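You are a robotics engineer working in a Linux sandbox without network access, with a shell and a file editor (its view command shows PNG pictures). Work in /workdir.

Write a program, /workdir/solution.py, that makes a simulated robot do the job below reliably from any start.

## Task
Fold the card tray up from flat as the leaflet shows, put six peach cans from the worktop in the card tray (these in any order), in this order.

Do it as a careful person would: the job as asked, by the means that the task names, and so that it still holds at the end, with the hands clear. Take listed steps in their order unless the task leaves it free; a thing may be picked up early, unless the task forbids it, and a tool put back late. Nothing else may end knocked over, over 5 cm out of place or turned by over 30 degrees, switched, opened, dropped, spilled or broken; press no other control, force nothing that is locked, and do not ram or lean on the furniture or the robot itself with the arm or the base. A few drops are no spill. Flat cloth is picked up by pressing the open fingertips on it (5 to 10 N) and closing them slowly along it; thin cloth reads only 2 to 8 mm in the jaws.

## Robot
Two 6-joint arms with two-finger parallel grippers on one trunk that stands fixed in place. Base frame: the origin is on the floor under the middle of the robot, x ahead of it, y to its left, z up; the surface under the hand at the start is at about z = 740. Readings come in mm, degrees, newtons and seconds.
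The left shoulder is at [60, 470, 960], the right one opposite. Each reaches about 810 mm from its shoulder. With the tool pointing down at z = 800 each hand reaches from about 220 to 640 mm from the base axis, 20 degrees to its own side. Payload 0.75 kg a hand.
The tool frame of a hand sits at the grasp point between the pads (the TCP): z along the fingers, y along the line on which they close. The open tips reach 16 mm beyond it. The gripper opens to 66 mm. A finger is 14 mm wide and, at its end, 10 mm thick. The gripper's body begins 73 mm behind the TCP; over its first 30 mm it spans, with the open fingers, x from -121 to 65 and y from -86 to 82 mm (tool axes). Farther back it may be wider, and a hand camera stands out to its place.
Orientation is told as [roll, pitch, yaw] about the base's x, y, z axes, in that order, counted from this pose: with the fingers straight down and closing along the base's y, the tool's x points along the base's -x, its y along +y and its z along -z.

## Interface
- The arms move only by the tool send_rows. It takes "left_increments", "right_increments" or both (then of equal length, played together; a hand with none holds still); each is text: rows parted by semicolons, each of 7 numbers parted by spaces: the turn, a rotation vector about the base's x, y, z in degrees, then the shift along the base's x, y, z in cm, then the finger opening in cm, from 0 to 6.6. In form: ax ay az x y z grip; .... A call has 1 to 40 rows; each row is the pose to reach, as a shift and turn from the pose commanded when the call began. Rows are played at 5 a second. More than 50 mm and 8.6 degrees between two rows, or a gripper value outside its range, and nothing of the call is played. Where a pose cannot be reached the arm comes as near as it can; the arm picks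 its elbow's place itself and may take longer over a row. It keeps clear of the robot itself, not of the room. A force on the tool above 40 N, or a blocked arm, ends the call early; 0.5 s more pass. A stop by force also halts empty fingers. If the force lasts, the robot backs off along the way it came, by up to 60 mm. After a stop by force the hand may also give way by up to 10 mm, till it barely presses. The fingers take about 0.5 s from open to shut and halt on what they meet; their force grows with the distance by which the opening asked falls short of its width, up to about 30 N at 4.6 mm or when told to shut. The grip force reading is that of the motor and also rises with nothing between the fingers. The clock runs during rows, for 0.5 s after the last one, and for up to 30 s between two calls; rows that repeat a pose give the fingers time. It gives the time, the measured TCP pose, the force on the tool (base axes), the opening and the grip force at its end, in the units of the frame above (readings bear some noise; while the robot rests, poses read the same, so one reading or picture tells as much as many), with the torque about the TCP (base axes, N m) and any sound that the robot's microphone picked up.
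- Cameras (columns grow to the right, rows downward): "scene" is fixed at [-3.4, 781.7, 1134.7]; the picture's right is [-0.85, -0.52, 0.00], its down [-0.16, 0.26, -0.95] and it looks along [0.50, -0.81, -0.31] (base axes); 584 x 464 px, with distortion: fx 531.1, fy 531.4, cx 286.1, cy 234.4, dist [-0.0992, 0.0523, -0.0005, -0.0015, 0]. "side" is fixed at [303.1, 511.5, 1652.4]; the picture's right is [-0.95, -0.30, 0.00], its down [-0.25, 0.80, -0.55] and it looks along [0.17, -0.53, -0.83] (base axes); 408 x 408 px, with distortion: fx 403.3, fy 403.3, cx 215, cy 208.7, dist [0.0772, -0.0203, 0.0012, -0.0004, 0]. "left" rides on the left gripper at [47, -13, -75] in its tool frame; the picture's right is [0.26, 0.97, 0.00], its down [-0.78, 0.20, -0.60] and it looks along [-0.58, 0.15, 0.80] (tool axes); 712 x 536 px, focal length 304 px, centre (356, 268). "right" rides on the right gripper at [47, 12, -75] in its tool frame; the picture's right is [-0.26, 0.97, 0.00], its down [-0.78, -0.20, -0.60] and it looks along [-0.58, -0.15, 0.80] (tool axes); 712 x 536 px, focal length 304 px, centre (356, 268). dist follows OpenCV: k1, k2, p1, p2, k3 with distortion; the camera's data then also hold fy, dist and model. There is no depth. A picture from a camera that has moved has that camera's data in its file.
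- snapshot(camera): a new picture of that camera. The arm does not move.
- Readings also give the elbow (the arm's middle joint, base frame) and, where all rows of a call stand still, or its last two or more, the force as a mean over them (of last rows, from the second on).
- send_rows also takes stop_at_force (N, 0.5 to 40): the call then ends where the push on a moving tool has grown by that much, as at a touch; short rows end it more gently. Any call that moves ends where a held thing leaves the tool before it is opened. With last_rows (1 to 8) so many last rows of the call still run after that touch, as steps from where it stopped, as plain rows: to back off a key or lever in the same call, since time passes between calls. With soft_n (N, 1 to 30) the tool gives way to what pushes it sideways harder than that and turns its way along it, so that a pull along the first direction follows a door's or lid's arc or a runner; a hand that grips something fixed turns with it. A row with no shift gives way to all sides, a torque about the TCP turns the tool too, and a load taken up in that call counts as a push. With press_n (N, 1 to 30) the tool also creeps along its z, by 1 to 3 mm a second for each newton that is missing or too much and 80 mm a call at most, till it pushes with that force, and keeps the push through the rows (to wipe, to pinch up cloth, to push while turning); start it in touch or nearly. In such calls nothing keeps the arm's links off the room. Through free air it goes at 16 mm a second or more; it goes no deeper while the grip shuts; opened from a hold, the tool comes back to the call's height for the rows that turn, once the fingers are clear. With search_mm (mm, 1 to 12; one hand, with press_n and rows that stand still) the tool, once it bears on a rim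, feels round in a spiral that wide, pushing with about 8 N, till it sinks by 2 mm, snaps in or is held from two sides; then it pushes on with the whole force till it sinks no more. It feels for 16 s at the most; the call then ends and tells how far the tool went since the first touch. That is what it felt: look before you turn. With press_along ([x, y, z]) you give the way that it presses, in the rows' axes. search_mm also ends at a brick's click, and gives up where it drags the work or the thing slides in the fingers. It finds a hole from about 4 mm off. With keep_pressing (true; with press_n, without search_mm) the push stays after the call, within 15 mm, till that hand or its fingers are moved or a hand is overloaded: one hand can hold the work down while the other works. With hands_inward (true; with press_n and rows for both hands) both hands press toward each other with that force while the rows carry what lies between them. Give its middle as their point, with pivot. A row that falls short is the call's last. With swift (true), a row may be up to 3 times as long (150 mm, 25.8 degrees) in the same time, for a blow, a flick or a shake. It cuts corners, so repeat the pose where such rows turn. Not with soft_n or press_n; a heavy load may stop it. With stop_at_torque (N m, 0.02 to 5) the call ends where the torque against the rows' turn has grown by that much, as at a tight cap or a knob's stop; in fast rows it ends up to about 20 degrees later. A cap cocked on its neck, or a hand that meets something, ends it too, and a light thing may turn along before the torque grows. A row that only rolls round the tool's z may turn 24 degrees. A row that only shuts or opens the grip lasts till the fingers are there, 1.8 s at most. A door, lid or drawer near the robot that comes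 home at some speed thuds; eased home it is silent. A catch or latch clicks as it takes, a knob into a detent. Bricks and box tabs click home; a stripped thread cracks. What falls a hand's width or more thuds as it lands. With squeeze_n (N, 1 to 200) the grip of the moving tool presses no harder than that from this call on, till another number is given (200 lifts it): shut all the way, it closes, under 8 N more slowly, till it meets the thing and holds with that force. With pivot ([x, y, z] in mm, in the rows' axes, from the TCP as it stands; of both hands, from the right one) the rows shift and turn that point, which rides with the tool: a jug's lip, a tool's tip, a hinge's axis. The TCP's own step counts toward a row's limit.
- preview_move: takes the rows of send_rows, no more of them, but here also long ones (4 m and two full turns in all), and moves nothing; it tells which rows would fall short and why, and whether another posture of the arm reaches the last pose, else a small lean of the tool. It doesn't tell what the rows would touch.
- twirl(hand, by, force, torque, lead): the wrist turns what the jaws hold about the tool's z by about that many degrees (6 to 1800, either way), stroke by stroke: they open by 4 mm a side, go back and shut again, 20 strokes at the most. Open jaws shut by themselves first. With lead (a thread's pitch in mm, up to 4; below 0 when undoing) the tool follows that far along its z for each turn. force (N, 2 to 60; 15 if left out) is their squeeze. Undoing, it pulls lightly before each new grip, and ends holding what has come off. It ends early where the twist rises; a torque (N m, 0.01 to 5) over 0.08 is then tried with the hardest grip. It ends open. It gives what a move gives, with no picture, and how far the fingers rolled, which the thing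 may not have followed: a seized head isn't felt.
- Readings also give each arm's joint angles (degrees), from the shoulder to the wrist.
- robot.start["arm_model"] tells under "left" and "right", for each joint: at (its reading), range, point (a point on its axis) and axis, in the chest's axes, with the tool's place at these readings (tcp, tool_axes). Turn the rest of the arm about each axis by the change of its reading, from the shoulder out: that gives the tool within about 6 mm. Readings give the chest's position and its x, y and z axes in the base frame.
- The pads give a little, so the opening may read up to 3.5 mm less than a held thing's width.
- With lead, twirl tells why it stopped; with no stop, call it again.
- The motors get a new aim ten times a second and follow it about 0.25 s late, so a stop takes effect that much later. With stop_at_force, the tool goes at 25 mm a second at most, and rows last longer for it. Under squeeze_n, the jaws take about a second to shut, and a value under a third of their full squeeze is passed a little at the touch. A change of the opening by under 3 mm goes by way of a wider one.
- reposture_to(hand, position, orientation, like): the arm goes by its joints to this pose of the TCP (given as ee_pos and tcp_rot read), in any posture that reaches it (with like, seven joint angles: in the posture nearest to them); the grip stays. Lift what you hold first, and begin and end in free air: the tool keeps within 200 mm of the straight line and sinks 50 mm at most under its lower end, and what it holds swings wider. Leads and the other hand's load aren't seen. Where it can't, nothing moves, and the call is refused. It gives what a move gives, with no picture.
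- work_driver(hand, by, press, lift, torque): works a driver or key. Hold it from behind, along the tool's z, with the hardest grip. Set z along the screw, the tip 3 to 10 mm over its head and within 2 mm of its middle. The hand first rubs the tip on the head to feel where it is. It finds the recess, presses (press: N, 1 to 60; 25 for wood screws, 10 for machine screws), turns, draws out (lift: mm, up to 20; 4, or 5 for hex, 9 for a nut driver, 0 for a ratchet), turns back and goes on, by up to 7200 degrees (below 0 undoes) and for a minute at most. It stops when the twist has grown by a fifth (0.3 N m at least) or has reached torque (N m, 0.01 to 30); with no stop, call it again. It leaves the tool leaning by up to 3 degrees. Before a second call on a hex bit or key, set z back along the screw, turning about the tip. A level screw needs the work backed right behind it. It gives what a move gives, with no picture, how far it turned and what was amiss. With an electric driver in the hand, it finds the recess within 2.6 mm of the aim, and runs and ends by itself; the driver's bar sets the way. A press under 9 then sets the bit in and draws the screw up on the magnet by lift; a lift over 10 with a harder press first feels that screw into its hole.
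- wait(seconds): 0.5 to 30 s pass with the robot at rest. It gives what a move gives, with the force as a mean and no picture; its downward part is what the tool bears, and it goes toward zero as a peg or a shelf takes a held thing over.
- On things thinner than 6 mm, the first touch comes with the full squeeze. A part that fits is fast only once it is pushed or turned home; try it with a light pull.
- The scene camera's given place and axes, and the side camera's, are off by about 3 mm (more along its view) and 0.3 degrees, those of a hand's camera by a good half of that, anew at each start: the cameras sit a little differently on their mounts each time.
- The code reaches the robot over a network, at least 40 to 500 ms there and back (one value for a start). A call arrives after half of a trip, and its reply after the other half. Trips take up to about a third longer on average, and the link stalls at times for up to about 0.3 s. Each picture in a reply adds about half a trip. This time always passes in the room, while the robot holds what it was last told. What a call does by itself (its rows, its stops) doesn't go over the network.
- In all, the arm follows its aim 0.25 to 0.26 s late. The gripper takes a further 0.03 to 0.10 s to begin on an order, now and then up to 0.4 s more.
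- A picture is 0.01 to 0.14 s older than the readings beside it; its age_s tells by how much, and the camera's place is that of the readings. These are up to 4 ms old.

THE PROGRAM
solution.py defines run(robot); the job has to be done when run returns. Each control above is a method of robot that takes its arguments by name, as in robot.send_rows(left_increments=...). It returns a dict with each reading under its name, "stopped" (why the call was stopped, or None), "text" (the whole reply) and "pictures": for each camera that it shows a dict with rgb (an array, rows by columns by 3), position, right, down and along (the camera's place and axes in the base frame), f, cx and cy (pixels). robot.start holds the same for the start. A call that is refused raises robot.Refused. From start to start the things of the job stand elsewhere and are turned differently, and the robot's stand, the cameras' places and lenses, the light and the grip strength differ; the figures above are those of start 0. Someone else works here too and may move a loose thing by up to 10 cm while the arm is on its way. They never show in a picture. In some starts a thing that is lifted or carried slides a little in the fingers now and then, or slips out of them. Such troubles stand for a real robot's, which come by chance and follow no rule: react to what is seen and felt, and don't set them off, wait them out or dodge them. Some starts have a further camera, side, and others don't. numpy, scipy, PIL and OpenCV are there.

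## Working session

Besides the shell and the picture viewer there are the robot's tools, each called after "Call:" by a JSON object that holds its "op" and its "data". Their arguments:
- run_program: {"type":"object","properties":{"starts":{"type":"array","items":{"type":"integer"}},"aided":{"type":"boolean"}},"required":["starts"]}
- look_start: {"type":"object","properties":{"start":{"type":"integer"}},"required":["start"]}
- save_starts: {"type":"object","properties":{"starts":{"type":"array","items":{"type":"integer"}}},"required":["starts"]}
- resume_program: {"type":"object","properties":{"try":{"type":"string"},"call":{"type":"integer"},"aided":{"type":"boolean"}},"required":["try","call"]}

Start 0 reads:
time: 0.0
left_ee_pos: [387.7, 156.3, 969.3]
left_tcp_rot: [0.5, 0.6, 0.0]
left_wrist_force: [0.6, -0.5, -0.2]
left_moment: [-0.01, 0.04, -0.02]
left_grip_width: 65.7
left_grip_force: 0.1
left_joint angles: [43.7, 20.5, 0.0, 79.3, 0.0, 81.0, 43.7]
left_elbow: [175.1, 357.2, 1221.0]
right_ee_pos: [305.0, -180.4, 1068.9]
right_tcp_rot: [-0.5, 0.3, 0.0]
right_wrist_force: [0.3, 0.5, 0.9]
right_moment: [0.02, 0.01, 0.0]
right_grip_width: 65.8
right_grip_force: 0.1
right_joint angles: [49.8, 4.2, 0.0, 83.2, -0.1, 93.2, 49.7]
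right_elbow: [113.4, -408.3, 1257.5]
chest position: [0.2, 0.1, 960.2]
chest axes: [[1.0, 0.0, 0.0], [0.0, 1.0, 0.0], [0.0, 0.0, 1.0]]
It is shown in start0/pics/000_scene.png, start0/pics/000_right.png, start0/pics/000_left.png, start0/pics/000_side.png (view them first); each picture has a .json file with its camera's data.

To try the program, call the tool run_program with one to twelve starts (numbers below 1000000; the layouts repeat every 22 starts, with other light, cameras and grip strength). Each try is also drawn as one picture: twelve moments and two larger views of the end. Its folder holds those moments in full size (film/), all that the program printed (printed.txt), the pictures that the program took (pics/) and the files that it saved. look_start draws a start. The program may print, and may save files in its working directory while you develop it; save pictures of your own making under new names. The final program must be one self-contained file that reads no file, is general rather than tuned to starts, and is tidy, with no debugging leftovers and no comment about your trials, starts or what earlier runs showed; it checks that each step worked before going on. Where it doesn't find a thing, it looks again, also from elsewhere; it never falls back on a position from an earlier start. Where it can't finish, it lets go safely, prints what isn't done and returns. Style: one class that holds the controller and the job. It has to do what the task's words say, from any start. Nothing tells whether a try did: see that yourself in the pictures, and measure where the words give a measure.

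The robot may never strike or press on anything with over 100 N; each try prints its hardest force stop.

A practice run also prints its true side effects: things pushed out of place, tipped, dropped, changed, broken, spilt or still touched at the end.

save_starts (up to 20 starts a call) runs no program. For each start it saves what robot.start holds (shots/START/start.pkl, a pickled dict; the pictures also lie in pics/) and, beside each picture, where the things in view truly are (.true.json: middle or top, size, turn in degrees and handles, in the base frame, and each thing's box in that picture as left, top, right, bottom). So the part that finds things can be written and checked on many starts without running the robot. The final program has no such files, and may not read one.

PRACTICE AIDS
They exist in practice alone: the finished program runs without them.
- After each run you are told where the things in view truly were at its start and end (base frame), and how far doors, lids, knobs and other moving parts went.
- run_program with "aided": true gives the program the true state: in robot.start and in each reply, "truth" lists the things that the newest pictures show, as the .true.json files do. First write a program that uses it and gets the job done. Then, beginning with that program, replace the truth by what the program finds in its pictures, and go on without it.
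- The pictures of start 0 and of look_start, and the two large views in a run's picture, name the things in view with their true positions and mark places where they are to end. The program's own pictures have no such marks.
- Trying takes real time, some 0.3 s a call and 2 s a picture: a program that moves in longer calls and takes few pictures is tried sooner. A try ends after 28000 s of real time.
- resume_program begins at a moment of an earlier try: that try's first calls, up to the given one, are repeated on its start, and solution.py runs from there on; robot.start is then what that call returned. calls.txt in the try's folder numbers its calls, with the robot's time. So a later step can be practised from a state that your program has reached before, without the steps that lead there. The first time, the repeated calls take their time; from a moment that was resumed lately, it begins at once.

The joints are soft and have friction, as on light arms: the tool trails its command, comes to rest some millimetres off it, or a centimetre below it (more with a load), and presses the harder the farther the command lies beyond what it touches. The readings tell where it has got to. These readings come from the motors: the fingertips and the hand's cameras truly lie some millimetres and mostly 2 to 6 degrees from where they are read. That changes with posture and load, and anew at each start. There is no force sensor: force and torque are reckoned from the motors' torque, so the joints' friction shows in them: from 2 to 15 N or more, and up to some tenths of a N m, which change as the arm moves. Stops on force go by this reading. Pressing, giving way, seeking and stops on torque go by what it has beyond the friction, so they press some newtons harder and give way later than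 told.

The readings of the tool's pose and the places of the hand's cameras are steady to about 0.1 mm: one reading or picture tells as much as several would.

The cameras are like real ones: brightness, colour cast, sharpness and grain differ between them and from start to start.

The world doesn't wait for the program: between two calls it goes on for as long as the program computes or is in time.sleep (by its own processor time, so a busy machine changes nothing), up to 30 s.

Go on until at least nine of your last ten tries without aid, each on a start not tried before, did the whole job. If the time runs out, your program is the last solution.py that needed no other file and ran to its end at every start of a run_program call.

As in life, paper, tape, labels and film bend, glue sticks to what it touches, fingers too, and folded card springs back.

```bash
cd /workdir; ls -laR . | head -50; nproc; free -g; python3 -c "import cv2, scipy, numpy; print(cv2.__version__, scipy.__version__, numpy.__version__)"; python3 --version
```

```text
.:
total 16
drwxr-xr-x  4 agent agent 4096 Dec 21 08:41 .
drwxr-xr-x 22 root  root  4096 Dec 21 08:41 ..
drwxr-xr-x  2 agent agent 4096 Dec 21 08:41 pics
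drwxr-xr-x  3 agent agent 4096 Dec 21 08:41 start0

./pics:
total 8
drwxr-xr-x 2 agent agent 4096 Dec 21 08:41 .
drwxr-xr-x 4 agent agent 4096 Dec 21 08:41 ..

./start0:
total 12
drwxr-xr-x 3 agent agent 4096 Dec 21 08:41 .
drwxr-xr-x 4 agent agent 4096 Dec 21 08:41 ..
drwxr-xr-x 2 agent agent 4096 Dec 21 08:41 pics

./start0/pics:
total 1456
drwxr-xr-x 2 agent agent   4096 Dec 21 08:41 .
drwxr-xr-x 3 agent agent   4096 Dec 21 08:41 ..
-rw-r--r-- 1 agent agent    194 Jan  1  1970 000_left.json
-rw-r--r-- 1 agent agent 434127 Jan  1  1970 000_left.png
-rw-r--r-- 1 agent agent    199 Jan  1  1970 000_right.json
-rw-r--r-- 1 agent agent 454685 Jan  1  1970 000_right.png
-rw-r--r-- 1 agent agent    273 Jan  1  1970 000_scene.json
-rw-r--r-- 1 agent agent 332603 Jan  1  1970 000_scene.png
-rw-r--r-- 1 agent agent    275 Jan  1  1970 000_side.json
-rw-r--r-- 1 agent agent 236462 Jan  1  1970 000_side.png
2
               total        used        free      shared  buff/cache   available
Mem:               3           0           3           0           0           3
Swap:              0           0           0
4.12.0 1.16.1 2.3.5
Python 3.13.15
```

View /workdir/start0/pics/000_scene.png

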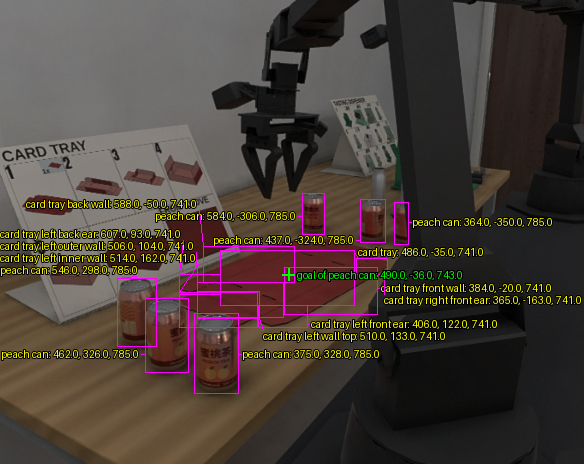

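View /workdir/start0/pics/000_right.png

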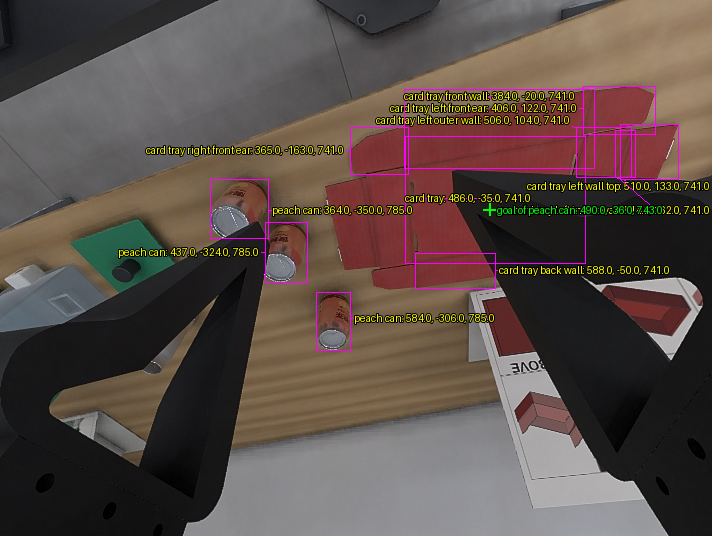

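View /workdir/start0/pics/000_left.png

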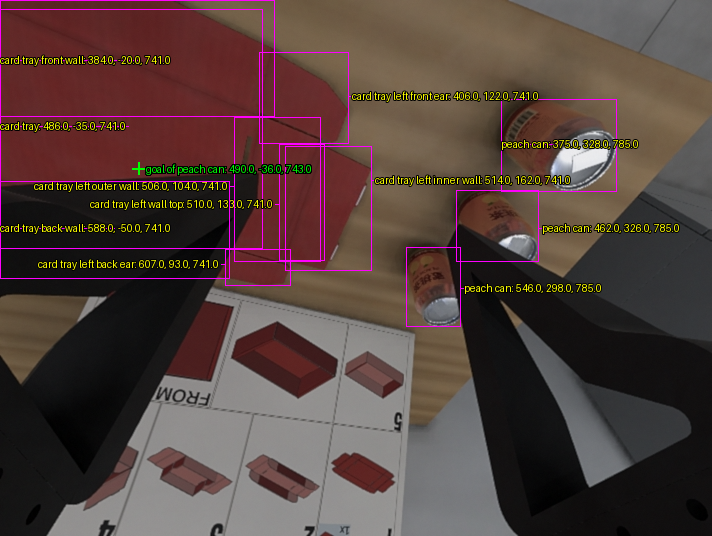

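View /workdir/start0/pics/000_side.png

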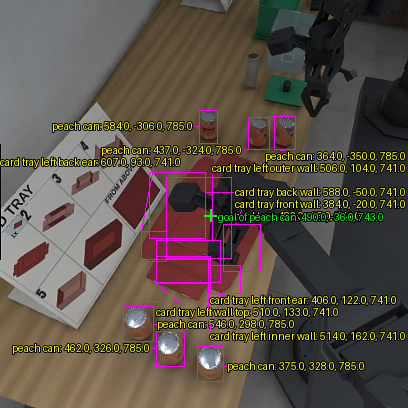

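Call:
{"op": "save_starts", "data": {"starts": [0,1,2,3,4,5,6,7,8,9,10,11,12,13,14,15,16,17,18,19]}}

```text
shots/0: start.pkl, pics/000_scene.true.json, pics/000_right.true.json, pics/000_left.true.json, pics/000_side.true.json
shots/1: start.pkl, pics/000_scene.true.json, pics/000_right.true.json, pics/000_left.true.json, pics/000_side.true.json
shots/2: start.pkl, pics/000_scene.true.json, pics/000_right.true.json, pics/000_left.true.json, pics/000_side.true.json
shots/3: start.pkl, pics/000_scene.true.json, pics/000_right.true.json, pics/000_left.true.json, pics/000_side.true.json
shots/4: start.pkl, pics/000_scene.true.json, pics/000_right.true.json, pics/000_left.true.json, pics/000_side.true.json
shots/5: start.pkl, pics/000_scene.true.json, pics/000_right.true.json, pics/000_left.true.json, pics/000_side.true.json
shots/6: start.pkl, pics/000_scene.true.json, pics/000_right.true.json, pics/000_left.true.json, pics/000_side.true.json
shots/7: start.pkl, pics/000_scene.true.json, pics/000_right.true.json, pics/000_left.true.json, pics/000_side.true.json
shots/8: start.pkl, pics/000_scene.true.json, pics/000_right.true.json, pics/000_left.true.json, pics/000_side.true.json
shots/9: start.pkl, pics/000_scene.true.json, pics/000_right.true.json, pics/000_left.true.json, pics/000_side.true.json
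shots/10: start.pkl, pics/000_scene.true.json, pics/000_right.true.json, pics/000_left.true.json, pics/000_side.true.json
shots/11: start.pkl, pics/000_scene.true.json, pics/000_right.true.json, pics/000_left.true.json, pics/000_side.true.json
shots/12: start.pkl, pics/000_scene.true.json, pics/000_right.true.json, pics/000_left.true.json, pics/000_side.true.json
shots/13: start.pkl, pics/000_scene.true.json, pics/000_right.true.json, pics/000_left.true.json, pics/000_side.true.json
shots/14: start.pkl, pics/000_scene.true.json, pics/000_right.true.json, pics/000_left.true.json, pics/000_side.true.json
shots/15: start.pkl, pics/000_scene.true.json, pics/000_right.true.json, pics/000_left.true.json, pics/000_side.true.json
shots/16: start.pkl, pics/000_scene.true.json, pics/000_right.true.json, pics/000_left.true.json, pics/000_side.true.json
shots/17: start.pkl, pics/000_scene.true.json, pics/000_right.true.json, pics/000_left.true.json, pics/000_side.true.json
shots/18: start.pkl, pics/000_scene.true.json, pics/000_right.true.json, pics/000_left.true.json, pics/000_side.true.json
shots/19: start.pkl, pics/000_scene.true.json, pics/000_right.true.json, pics/000_left.true.json, pics/000_side.true.json
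```

```bash
cd /workdir; cat start0/pics/*.json; ls -R shots | head -40
```

```text
{"position": [341.4, 143.1, 1045.5], "right": [-0.2552, 0.9668, 0.0123], "down": [0.7822, 0.199, 0.5904], "along": [0.5683, 0.1603, -0.807], "f": 303.9, "cx": 356.0, "cy": 268.0, "age_s": 0.021}{"position": [259.1, -168.5, 1144.7], "right": [0.2555, 0.9667, -0.0095], "down": [0.7793, -0.2001, 0.5938], "along": [0.5722, -0.1591, -0.8045], "f": 303.9, "cx": 356.0, "cy": 268.0, "age_s": 0.027}{"position": [-3.4, 781.7, 1134.7], "right": [-0.8534, -0.5213, 0.0], "down": [-0.1612, 0.264, -0.951], "along": [0.4957, -0.8115, -0.3093], "f": 531.1, "cx": 286.1, "cy": 234.4, "fy": 531.4, "dist": [-0.0992, 0.0523, -0.0005, -0.0015, 0], "model": "radial", "age_s": 0.05}{"position": [303.1, 511.5, 1652.4], "right": [-0.9534, -0.3016, 0.0], "down": [-0.2516, 0.7952, -0.5518], "along": [0.1664, -0.5261, -0.834], "f": 403.3, "cx": 215.0, "cy": 208.7, "fy": 403.3, "dist": [0.0772, -0.0203, 0.0012, -0.0004, 0], "model": "radial", "age_s": 0.066}shots:
0
1
10
11
12
13
14
15
16
17
18
19
2
3
4
5
6
7
8
9

shots/0:
pics
start.pkl

shots/0/pics:
000_left.json
000_left.png
000_left.true.json
000_right.json
000_right.png
000_right.true.json
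000_scene.json
000_scene.png
000_scene.true.json
000_side.json
000_side.png
000_side.true.json
```

```bash
cd /workdir; cat shots/0/pics/000_right.true.json; echo; python3 -c "
import pickle, numpy as np
d=pickle.load(open('shots/0/start.pkl','rb'))
def show(d,ind=0):
    for k,v in d.items():
        if isinstance(v,dict):
            print(' '*ind,k); show(v,ind+2)
        elif isinstance(v,np.ndarray) and v.size>20: print(' '*ind,k,v.shape)
        else: print(' '*ind,k,repr(v))
show(d)
"
```

```text
{"time_s": 0.0, "things": [{"name": "card tray", "centre": [486.0, -35.0, 741.0], "size": [226.0, 153.0, 3.0], "yaw": -98.0, "tilt": 0, "foot_top_z": [740.0, 743.0], "box": [405, 136, 585, 263]}, {"name": "peach can", "centre": [584.0, -306.0, 785.0], "size": [53.0, 53.0, 90.0], "yaw": -161.0, "tilt": 0, "foot_top_z": [740.0, 830.0], "box": [316, 292, 350, 350]}, {"name": "card tray inside", "top": [490.0, -36.0, 743.0], "size": [182.0, 126.0], "yaw": -98.0}, {"name": "peach can", "centre": [546.0, 298.0, 785.0], "size": [53.0, 53.0, 90.0], "yaw": -38.0, "tilt": 0, "foot_top_z": [740.0, 830.0]}, {"name": "peach can", "centre": [375.0, 328.0, 785.0], "size": [53.0, 53.0, 90.0], "yaw": -143.0, "tilt": 0, "foot_top_z": [740.0, 830.0]}, {"name": "peach can", "centre": [364.0, -350.0, 785.0], "size": [53.0, 53.0, 90.0], "yaw": -95.0, "tilt": 0, "foot_top_z": [740.0, 830.0], "box": [210, 179, 268, 238]}, {"name": "peach can", "centre": [437.0, -324.0, 785.0], "size": [53.0, 53.0, 90.0], "yaw": -88.0, "tilt": 0, "foot_top_z": [740.0, 830.0], "box": [265, 222, 307, 282]}, {"name": "peach can", "centre": [462.0, 326.0, 785.0], "size": [53.0, 53.0, 90.0], "yaw": -83.0, "tilt": 0, "foot_top_z": [740.0, 830.0]}, {"name": "card tray left front ear", "centre": [406.0, 122.0, 741.0],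 "handles": [[414.0, 152.0, 741.0]], "moves": "turns", "axis": [0.99, -0.14, 0.0], "pivot": [399.0, 89.0, 741.0], "now": 0.0, "shut_open": [90.0, 0.0], "box": [583, 86, 655, 134]}, {"name": "card tray left wall top", "centre": [510.0, 133.0, 741.0], "moves": "turns", "axis": [0.99, -0.14, 0.0], "pivot": [510.0, 130.0, 741.0], "now": 0.0, "shut_open": [90.0, 0.0], "box": [615, 130, 635, 177]}, {"name": "card tray left inner wall", "centre": [514.0, 162.0, 741.0], "handles": [[517.0, 180.0, 741.0]], "moves": "turns", "axis": [0.99, -0.14, 0.0], "pivot": [511.0, 136.0, 741.0], "now": 0.0, "shut_open": [90.0, 0.0], "box": [620, 124, 678, 179]}, {"name": "card tray left outer wall", "centre": [506.0, 104.0, 741.0], "moves": "turns", "axis": [0.99, -0.14, 0.0], "pivot": [502.0, 77.0, 741.0], "now": 0.0, "shut_open": [90.0, 0.0], "box": [576, 127, 631, 177]}, {"name": "card tray front wall", "centre": [384.0, -20.0, 741.0], "moves": "turns", "axis": [0.14, 0.99, 0.0], "pivot": [410.0, -24.0, 741.0], "now": 0.0, "shut_open": [90.0, 0.0], "box": [404, 89, 594, 168]}, {"name": "card tray left back ear", "centre": [607.0, 93.0, 741.0], "handles": [[608.0, 124.0, 741.0]], "moves": "turns", "axis": [0.99, -0.14, 0.0], "pivot": [604.0, 59.0, 741.0], "now": 0.0, "shut_open": [90.0, 0.0]}, {"name": "card tray right front ear", "centre": [365.0, -163.0, 741.0], "handles": [[364.0, -194.0, 741.0]], "moves": "turns", "axis": [-0.99, 0.14, 0.0], "pivot": [368.0, -129.0, 741.0], "now": 0.0, "shut_open": [90.0, 0.0], "box": [350, 127, 408, 174]}, {"name": "card tray back wall", "centre": [588.0, -50.0, 741.0], "moves": "turns", "axis": [-0.14, -0.99, 0.0], "pivot": [562.0, -46.0, 741.0], "now": 0.0, "shut_open": [90.0, 0.0], "box": [415, 253, 495, 288]}]}
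 stopped None
 text 'time: 0.0\nleft_ee_pos: [387.7, 156.3, 969.3]\nleft_tcp_rot: [0.5, 0.6, 0.0]\nleft_wrist_force: [0.6, -0.5, -0.2]\nleft_moment: [-0.01, 0.04, -0.02]\nleft_grip_width: 65.7\nleft_grip_force: 0.1\nleft_joint angles: [43.7, 20.5, 0.0, 79.3, 0.0, 81.0, 43.7]\nleft_elbow: [175.1, 357.2, 1221.0]\nright_ee_pos: [305.0, -180.4, 1068.9]\nright_tcp_rot: [-0.5, 0.3, 0.0]\nright_wrist_force: [0.3, 0.5, 0.9]\nright_moment: [0.02, 0.01, 0.0]\nright_grip_width: 65.8\nright_grip_force: 0.1\nright_joint angles: [49.8, 4.2, 0.0, 83.2, -0.1, 93.2, 49.7]\nright_elbow: [113.4, -408.3, 1257.5]\nchest position: [0.2, 0.1, 960.2]\nchest axes: [[1.0, 0.0, 0.0], [0.0, 1.0, 0.0], [0.0, 0.0, 1.0]]'
 time 0.0
 left_ee_pos [387.7, 156.3, 969.3]
 left_tcp_rot [0.5, 0.6, 0.0]
 left_wrist_force [0.6, -0.5, -0.2]
 left_moment [-0.01, 0.04, -0.02]
 left_grip_width 65.7
 left_grip_force 0.1
 left_joint angles [43.7, 20.5, 0.0, 79.3, 0.0, 81.0, 43.7]
 left_elbow [175.1, 357.2, 1221.0]
 right_ee_pos [305.0, -180.4, 1068.9]
 right_tcp_rot [-0.5, 0.3, 0.0]
 right_wrist_force [0.3, 0.5, 0.9]
 right_moment [0.02, 0.01, 0.0]
 right_grip_width 65.8
 right_grip_force 0.1
 right_joint angles [49.8, 4.2, 0.0, 83.2, -0.1, 93.2, 49.7]
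 right_elbow [113.4, -408.3, 1257.5]
 chest position [0.2, 0.1, 960.2]
 chest axes [[1.0, 0.0, 0.0], [0.0, 1.0, 0.0], [0.0, 0.0, 1.0]]
 pictures
   scene
     position array([  -3.4,  781.7, 1134.7])
     right array([-0.8534, -0.5213,  0.    ])
     down array([-0.1612,  0.264 , -0.951 ])
     along array([ 0.4957, -0.8115, -0.3093])
     f 531.1
     cx 286.1
     cy 234.4
     fy 531.4
     dist array([-0.0992,  0.0523, -0.0005, -0.0015,  0.    ])
     model 'radial'
     age_s 0.05
     rgb (464, 584, 3)
   right
     position array([ 259.1, -168.5, 1144.7])
     right array([ 0.2555,  0.9667, -0.0095])
     down array([ 0.7793, -0.2001,  0.5938])
     along array([ 0.5722, -0.1591, -0.8045])
     f 303.9
     cx 356.0
     cy 268.0
     age_s 0.027
     rgb (536, 712, 3)
   left
     position array([ 341.4,  143.1, 1045.5])
     right array([-0.2552,  0.9668,  0.0123])
     down array([0.7822, 0.199 , 0.5904])
     along array([ 0.5683,  0.1603, -0.807 ])
     f 303.9
     cx 356.0
     cy 268.0
     age_s 0.021
     rgb (536, 712, 3)
   side
     position array([ 303.1,  511.5, 1652.4])
     right array([-0.9534, -0.3016,  0.    ])
     down array([-0.2516,  0.7952, -0.5518])
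     along array([ 0.1664, -0.5261, -0.834 ])
     f 403.3
     cx 215.0
     cy 208.7
     fy 403.3
     dist array([ 0.0772, -0.0203,  0.0012, -0.0004,  0.    ])
     model 'radial'
     age_s 0.066
     rgb (408, 408, 3)
 arm_model
   left
     at [43.74, 20.48, 0.0, 79.33, 0.02, 80.99, 43.67]
     range [[-175.0, 175.0], [-104.0, 70.0], [0.0, 0.0], [2.0, 178.0], [-175.0, 175.0], [-105.0, 126.0], [-175.0, 175.0]]
     point [[60.0, 470.0, -48.0], [60.0, 470.0, 0.0], [60.0, 470.0, 0.0], [176.2, 358.9, 260.2], [318.5, 222.6, 226.1], [389.7, 154.5, 209.0], [388.6, 155.5, 104.3]]
     axis [[0.0, 0.0, -1.0], [0.6914, 0.7225, 0.0], [0.0, 0.0, 0.0], [0.6914, 0.7225, 0.0], [-0.7119, 0.6812, 0.1705], [0.6913, 0.7226, -0.0004], [0.0104, -0.0094, 0.9999]]
     slides [False, False, False, False, False, False, False]
     tcp [387.7, 156.4, 9.3]
     tool_axes [[-1.0, 0.0003, 0.0096], [0.0004, 1.0, 0.0094], [-0.0096, 0.0094, -0.9999]]
   right
     at [49.82, 4.24, 0.0, 83.16, -0.08, 93.22, 49.72]
     range [[-175.0, 175.0], [-104.0, 70.0], [0.0, 0.0], [2.0, 178.0], [-175.0, 175.0], [-105.0, 126.0], [-175.0, 175.0]]
     point [[60.0, -470.0, -48.1], [60.0, -470.0, 0.0], [60.0, -470.0, 0.0], [112.6, -407.7, 294.8], [241.5, -255.0, 303.9], [306.0, -178.7, 308.4], [305.4, -179.7, 203.7]]
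     axis [[0.0, 0.0, 1.0], [-0.764, 0.6452, 0.0], [0.0, 0.0, 0.0], [-0.764, 0.6452, 0.0], [0.6445, 0.7632, 0.0454], [-0.764, 0.6452, -0.0015], [-0.0058, -0.0091, -0.9999]]
     slides [False, False, False, False, False, False, False]
     tcp [304.9, -180.5, 108.7]
     tool_axes [[-1.0, -0.0008, 0.005], [-0.0009, 1.0, -0.0091], [-0.005, -0.0091, -0.9999]]
```

Call:
{"op": "save_starts", "data": {"starts": [20,21,22,23,24,25,26,27,28,29,30,31,32,33,34,35,36,37,38,39]}}

```text
shots/20: start.pkl, pics/000_scene.true.json, pics/000_right.true.json, pics/000_left.true.json, pics/000_side.true.json
shots/21: start.pkl, pics/000_scene.true.json, pics/000_right.true.json, pics/000_left.true.json, pics/000_side.true.json
shots/22: start.pkl, pics/000_scene.true.json, pics/000_right.true.json, pics/000_left.true.json, pics/000_side.true.json
shots/23: start.pkl, pics/000_scene.true.json, pics/000_right.true.json, pics/000_left.true.json, pics/000_side.true.json
shots/24: start.pkl, pics/000_scene.true.json, pics/000_right.true.json, pics/000_left.true.json, pics/000_side.true.json
shots/25: start.pkl, pics/000_scene.true.json, pics/000_right.true.json, pics/000_left.true.json, pics/000_side.true.json
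shots/26: start.pkl, pics/000_scene.true.json, pics/000_right.true.json, pics/000_left.true.json, pics/000_side.true.json
shots/27: start.pkl, pics/000_scene.true.json, pics/000_right.true.json, pics/000_left.true.json, pics/000_side.true.json
shots/28: start.pkl, pics/000_scene.true.json, pics/000_right.true.json, pics/000_left.true.json, pics/000_side.true.json
shots/29: start.pkl, pics/000_scene.true.json, pics/000_right.true.json, pics/000_left.true.json, pics/000_side.true.json
shots/30: start.pkl, pics/000_scene.true.json, pics/000_right.true.json, pics/000_left.true.json, pics/000_side.true.json
shots/31: start.pkl, pics/000_scene.true.json, pics/000_right.true.json, pics/000_left.true.json, pics/000_side.true.json
shots/32: start.pkl, pics/000_scene.true.json, pics/000_right.true.json, pics/000_left.true.json, pics/000_side.true.json
shots/33: start.pkl, pics/000_scene.true.json, pics/000_right.true.json, pics/000_left.true.json, pics/000_side.true.json
shots/34: start.pkl, pics/000_scene.true.json, pics/000_right.true.json, pics/000_left.true.json, pics/000_side.true.json
shots/35: start.pkl, pics/000_scene.true.json, pics/000_right.true.json, pics/000_left.true.json, pics/000_side.true.json
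shots/36: start.pkl, pics/000_scene.true.json, pics/000_right.true.json, pics/000_left.true.json, pics/000_side.true.json
shots/37: start.pkl, pics/000_scene.true.json, pics/000_right.true.json, pics/000_left.true.json, pics/000_side.true.json
shots/38: start.pkl, pics/000_scene.true.json, pics/000_right.true.json, pics/000_left.true.json, pics/000_side.true.json
shots/39: start.pkl, pics/000_scene.true.json, pics/000_right.true.json, pics/000_left.true.json, pics/000_side.true.json
```

```bash
cd /workdir; mkdir -p tools v; cat > tools/sum.py <<'E'
import json,glob,pickle,numpy as np
for s in range(40):
    T={}
    cans=set()
    for f in glob.glob(f'shots/{s}/pics/*.true.json'):
        for t in json.load(open(f))['things']:
            if t['name']=='peach can': cans.add((tuple(t['centre']),tuple(t['size'])))
            else: T[t['name']]=t
    d=pickle.load(open(f'shots/{s}/start.pkl','rb'))
    c=T['card tray']
    print(s,c['centre'],c['size'],c['yaw'],T.get('card tray inside',{}).get('size'),[tuple(int(x) for x in c[0][:2]) for c in sorted(cans,key=lambda c:c[0][1])],set(c[1] for c in cans),'side' in d['pictures'], d['left_ee_pos'],d['right_ee_pos'],d['chest position'], [k for k in T if not k.startswith('card')])
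E
python3 tools/sum.py
python3 - <<'E'
import cv2,numpy as np
for cam in ['scene','left','right']:
    ims=[cv2.resize(cv2.imread(f'/workdir/shots/{s}/pics/000_{cam}.png'),(480,370)) for s in range(12)]
    cv2.imwrite(f'/workdir/v/m_{cam}.png',np.vstack([np.hstack(ims[i*4:i*4+4]) for i in range(3)]))
E
```

```text
0 [486.0, -35.0, 741.0] [226.0, 153.0, 3.0] -98.0 [182.0, 126.0] [(364, -350), (437, -324), (584, -306), (546, 298), (462, 326), (375, 328)] {(53.0, 53.0, 90.0)} True [387.7, 156.3, 969.3] [305.0, -180.4, 1068.9] [0.2, 0.1, 960.2] []
1 [392.0, -11.0, 741.0] [226.0, 153.0, 3.0] -119.0 [182.0, 126.0] [(303, -340), (530, -296), (394, -289), (327, 276), (410, 297), (523, 326)] {(53.0, 53.0, 90.0)} True [369.4, 195.0, 1036.5] [370.1, -195.2, 1031.2] [0.1, -0.1, 960.0] []
2 [374.0, -47.0, 741.0] [226.0, 153.0, 3.0] -77.0 [182.0, 126.0] [(405, -312), (561, -310), (315, -307), (312, 249), (408, 301), (523, 340)] {(53.0, 53.0, 90.0)} True [339.8, 99.5, 1033.4] [390.0, -150.3, 967.0] [0.1, 0.1, 959.9] []
3 [488.0, 52.0, 741.0] [226.0, 153.0, 3.0] -98.0 [182.0, 126.0] [(367, -344), (459, -323), (569, -319), (460, 305), (550, 311), (366, 332)] {(53.0, 53.0, 90.0)} True [320.2, 151.8, 1019.8] [274.3, -93.7, 1062.4] [-0.0, 0.1, 960.1] []
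4 [513.0, -46.0, 741.0] [226.0, 153.0, 3.0] 97.0 [182.0, 126.0] [(404, -398), (547, -321), (437, -318), (510, 266), (644, 276), (431, 282)] {(53.0, 53.0, 90.0)} True [281.3, 72.5, 1058.5] [313.3, -164.6, 1075.1] [0.0, 0.0, 960.2] []
5 [395.0, -16.0, 741.0] [226.0, 153.0, 3.0] -73.0 [182.0, 126.0] [(300, -341), (601, -292), (388, -288), (325, 288), (496, 304), (414, 335)] {(53.0, 53.0, 90.0)} True [378.9, 177.0, 968.9] [265.5, -116.8, 1074.7] [-0.0, 0.1, 959.9] []
6 [428.0, -63.0, 741.0] [226.0, 153.0, 3.0] -77.0 [182.0, 126.0] [(583, -380), (457, -343), (373, -305), (463, 235), (368, 236), (609, 246)] {(53.0, 53.0, 90.0)} True [285.2, 55.3, 1041.8] [377.2, -180.1, 1006.3] [0.0, 0.1, 960.1] []
7 [496.0, 26.0, 741.0] [226.0, 153.0, 3.0] -91.0 [182.0, 126.0] [(373, -352), (456, -316), (550, -295), (641, 269), (359, 276), (459, 314)] {(53.0, 53.0, 90.0)} True [323.5, 145.2, 1049.6] [384.4, -164.2, 974.9] [0.0, 0.1, 959.9] []
8 [440.0, -47.0, 741.0] [226.0, 153.0, 3.0] -87.0 [182.0, 126.0] [(453, -357), (624, -339), (367, -326), (663, 231), (460, 247), (379, 262)] {(53.0, 53.0, 90.0)} True [331.1, 126.6, 993.5] [386.7, -264.0, 1059.0] [-0.1, 0.1, 960.0] []
9 [405.0, -49.0, 741.0] [226.0, 153.0, 3.0] -80.0 [182.0, 126.0] [(303, -346), (573, -323), (401, -318), (563, 243), (415, 282), (326, 300)] {(53.0, 53.0, 90.0)} True [333.3, 120.8, 1050.1] [367.3, -199.7, 969.4] [-0.0, -0.1, 960.0] []
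10 [394.0, -21.0, 741.0] [226.0, 153.0, 3.0] 85.0 [182.0, 126.0] [(254, -384), (476, -369), (307, -300), (468, 232), (366, 241), (267, 265)] {(53.0, 53.0, 90.0)} True [345.7, 76.9, 989.2] [372.2, -191.1, 1018.0] [0.1, 0.1, 960.1] []
11 [497.0, -76.0, 741.0] [226.0, 153.0, 3.0] -60.0 [182.0, 126.0] [(597, -377), (457, -345), (369, -304), (664, 193), (445, 241), (355, 253)] {(53.0, 53.0, 90.0)} True [348.6, 64.9, 1027.8] [388.5, -250.8, 998.2] [0.2, 0.0, 960.0] []
12 [477.0, -9.0, 741.0] [226.0, 153.0, 3.0] 107.0 [182.0, 126.0] [(421, -342), (653, -303), (510, -297), (508, 271), (418, 288), (683, 315)] {(53.0, 53.0, 90.0)} True [316.6, 159.7, 1071.1] [333.8, -118.0, 988.8] [0.1, 0.2, 960.0] []
13 [440.0, -53.0, 741.0] [226.0, 153.0, 3.0] -108.0 [182.0, 126.0] [(408, -346), (508, -344), (306, -328), (568, 239), (410, 297), (329, 338)] {(53.0, 53.0, 90.0)} True [334.7, 116.3, 979.2] [326.9, -136.4, 1003.5] [0.0, -0.1, 960.2] []
14 [407.0, 50.0, 741.0] [226.0, 153.0, 3.0] 86.0 [182.0, 126.0] [(319, -343), (407, -306), (502, -295), (609, 233), (303, 275), (403, 326)] {(53.0, 53.0, 90.0)} True [331.6, 124.6, 1035.7] [329.3, -130.5, 1005.7] [0.1, -0.1, 960.2] []
15 [426.0, -37.0, 741.0] [226.0, 153.0, 3.0] -82.0 [182.0, 126.0] [(310, -382), (399, -359), (540, -335), (314, 264), (579, 271), (402, 271)] {(53.0, 53.0, 90.0)} True [342.3, 91.1, 968.7] [311.6, -167.3, 1046.6] [0.1, -0.0, 959.9] []
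16 [438.0, 41.0, 741.0] [226.0, 153.0, 3.0] -132.0 [182.0, 126.0] [(267, -338), (459, -322), (342, -311), (280, 269), (371, 298), (272, 355)] {(53.0, 53.0, 90.0)} True [326.1, 139.1, 1032.3] [319.6, -152.3, 1032.4] [-0.1, -0.1, 960.1] []
17 [414.0, 36.0, 741.0] [226.0, 153.0, 3.0] -121.0 [182.0, 126.0] [(490, -330), (405, -320), (309, -282), (617, 225), (311, 295), (405, 309)] {(53.0, 53.0, 90.0)} True [337.0, 109.4, 1049.2] [331.6, -123.2, 993.8] [0.0, 0.1, 960.2] []
18 [458.0, -38.0, 741.0] [226.0, 153.0, 3.0] -78.0 [182.0, 126.0] [(567, -364), (380, -357), (460, -352), (628, 229), (467, 234), (376, 306)] {(53.0, 53.0, 90.0)} True [345.0, 81.7, 1019.5] [418.2, -237.2, 988.6] [-0.0, -0.1, 960.0] []
19 [495.0, -4.0, 741.0] [226.0, 153.0, 3.0] -89.0 [182.0, 126.0] [(414, -315), (597, -305), (505, -281), (422, 261), (669, 321), (434, 354)] {(53.0, 53.0, 90.0)} True [376.0, 182.6, 1014.5] [273.1, -97.1, 1066.1] [-0.1, 0.1, 959.9] []
20 [501.0, -2.0, 741.0] [226.0, 153.0, 3.0] 91.0 [182.0, 126.0] [(597, -365), (459, -358), (378, -348), (662, 248), (374, 260), (456, 263)] {(53.0, 53.0, 90.0)} True [334.9, 115.9, 1032.2] [362.6, -208.4, 1020.8] [-0.1, -0.0, 960.0] []
21 [454.0, 61.0, 741.0] [226.0, 153.0, 3.0] 88.0 [182.0, 126.0] [(533, -313), (415, -296), (317, -280), (574, 290), (406, 321), (309, 325)] {(53.0, 53.0, 90.0)} True [325.0, 141.0, 1016.2] [331.2, -124.9, 1009.0] [0.0, -0.0, 960.0] []
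22 [486.0, -35.0, 741.0] [226.0, 153.0, 3.0] -98.0 [182.0, 126.0] [(364, -350), (437, -324), (584, -306), (546, 298), (462, 326), (375, 328)] {(53.0, 53.0, 90.0)} True [317.7, 157.4, 1036.7] [273.5, -96.3, 1056.6] [-0.1, 0.2, 960.0] []
23 [392.0, -11.0, 741.0] [226.0, 153.0, 3.0] -119.0 [182.0, 126.0] [(303, -340), (530, -296), (394, -289), (327, 276), (410, 297), (523, 326)] {(53.0, 53.0, 90.0)} True [330.8, 125.5, 1037.3] [382.3, -169.0, 971.5] [-0.0, -0.0, 960.0] []
24 [374.0, -47.0, 741.0] [226.0, 153.0, 3.0] -77.0 [182.0, 126.0] [(405, -312), (561, -310), (315, -307), (312, 249), (408, 301), (523, 340)] {(53.0, 53.0, 90.0)} True [340.9, 96.4, 996.0] [327.2, -135.2, 1042.8] [-0.0, -0.0, 959.9] []
25 [488.0, 52.0, 741.0] [226.0, 153.0, 3.0] -98.0 [182.0, 126.0] [(367, -344), (459, -323), (569, -319), (460, 305), (550, 311), (366, 332)] {(53.0, 53.0, 90.0)} True [375.9, 184.1, 997.2] [277.4, -84.3, 1054.3] [0.0, 0.1, 960.0] []
26 [513.0, -46.0, 741.0] [226.0, 153.0, 3.0] 97.0 [182.0, 126.0] [(404, -398), (547, -321), (437, -318), (510, 266), (644, 276), (431, 282)] {(53.0, 53.0, 90.0)} True [277.3, 85.1, 1064.1] [367.8, -197.6, 982.1] [-0.2, -0.0, 960.0] []
27 [395.0, -16.0, 741.0] [226.0, 153.0, 3.0] -73.0 [182.0, 126.0] [(300, -341), (601, -292), (388, -288), (325, 288), (496, 304), (414, 335)] {(53.0, 53.0, 90.0)} True [369.8, 195.1, 988.5] [329.4, -129.8, 987.1] [-0.1, -0.0, 960.0] []
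28 [428.0, -63.0, 741.0] [226.0, 153.0, 3.0] -77.0 [182.0, 126.0] [(583, -380), (457, -343), (373, -305), (463, 235), (368, 236), (609, 246)] {(53.0, 53.0, 90.0)} True [345.8, 75.5, 982.4] [348.8, -230.8, 1055.8] [0.0, -0.2, 960.2] []
29 [496.0, 26.0, 741.0] [226.0, 153.0, 3.0] -91.0 [182.0, 126.0] [(373, -352), (456, -316), (550, -295), (641, 269), (359, 276), (459, 314)] {(53.0, 53.0, 90.0)} True [329.3, 130.3, 987.5] [334.3, -116.8, 1018.5] [-0.0, -0.0, 959.9] []
30 [440.0, -47.0, 741.0] [226.0, 153.0, 3.0] -87.0 [182.0, 126.0] [(453, -357), (624, -339), (367, -326), (663, 231), (460, 247), (379, 262)] {(53.0, 53.0, 90.0)} True [404.0, 108.8, 966.8] [314.5, -163.1, 1036.0] [0.1, -0.0, 960.2] []
31 [405.0, -49.0, 741.0] [226.0, 153.0, 3.0] -80.0 [182.0, 126.0] [(303, -346), (573, -323), (401, -318), (563, 243), (415, 282), (326, 300)] {(53.0, 53.0, 90.0)} True [340.2, 97.2, 974.7] [361.6, -210.9, 1036.5] [0.2, 0.0, 960.0] []
32 [394.0, -21.0, 741.0] [226.0, 153.0, 3.0] 85.0 [182.0, 126.0] [(254, -384), (476, -369), (307, -300), (468, 232), (366, 241), (267, 265)] {(53.0, 53.0, 90.0)} True [341.3, 93.9, 1024.8] [402.0, -189.1, 978.8] [0.1, -0.0, 960.0] []
33 [497.0, -76.0, 741.0] [226.0, 153.0, 3.0] -60.0 [182.0, 126.0] [(597, -377), (457, -345), (369, -304), (664, 193), (445, 241), (355, 253)] {(53.0, 53.0, 90.0)} True [337.7, 107.6, 1023.5] [318.3, -155.5, 1060.7] [0.0, -0.0, 959.9] []
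34 [477.0, -9.0, 741.0] [226.0, 153.0, 3.0] 107.0 [182.0, 126.0] [(421, -342), (653, -303), (510, -297), (508, 271), (418, 288), (683, 315)] {(53.0, 53.0, 90.0)} True [339.4, 100.5, 1018.5] [321.7, -722.8, 1035.5] [0.1, -0.0, 960.0] ['drink tank', 'tank lid']
35 [440.0, -53.0, 741.0] [226.0, 153.0, 3.0] -108.0 [182.0, 126.0] [(408, -346), (508, -344), (306, -328), (568, 239), (410, 297), (329, 338)] {(53.0, 53.0, 90.0)} True [341.4, 95.5, 1018.4] [363.5, -207.2, 1032.0] [-0.0, 0.1, 960.1] []
36 [407.0, 50.0, 741.0] [226.0, 153.0, 3.0] 86.0 [182.0, 126.0] [(319, -343), (407, -306), (502, -295), (609, 233), (303, 275), (403, 326)] {(53.0, 53.0, 90.0)} True [324.7, 141.2, 1062.5] [324.1, -142.2, 1031.1] [0.0, 0.0, 960.0] []
37 [426.0, -37.0, 741.0] [226.0, 153.0, 3.0] -82.0 [182.0, 126.0] [(310, -382), (399, -359), (540, -335), (314, 264), (579, 271), (402, 271)] {(53.0, 53.0, 90.0)} True [330.5, 128.3, 1014.3] [354.7, -221.1, 1037.0] [-0.0, -0.1, 960.0] []
38 [438.0, 41.0, 741.0] [226.0, 153.0, 3.0] -132.0 [182.0, 126.0] [(267, -338), (459, -322), (342, -311), (280, 269), (371, 298), (272, 355)] {(53.0, 53.0, 90.0)} True [369.7, 195.4, 984.0] [317.2, -158.0, 1040.4] [0.1, 0.2, 960.0] []
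39 [414.0, 36.0, 741.0] [226.0, 153.0, 3.0] -121.0 [182.0, 126.0] [(490, -330), (405, -320), (309, -282), (617, 225), (311, 295), (405, 309)] {(53.0, 53.0, 90.0)} True [336.6, 111.0, 1021.4] [370.4, -193.3, 977.1] [0.1, 0.0, 960.0] []
```

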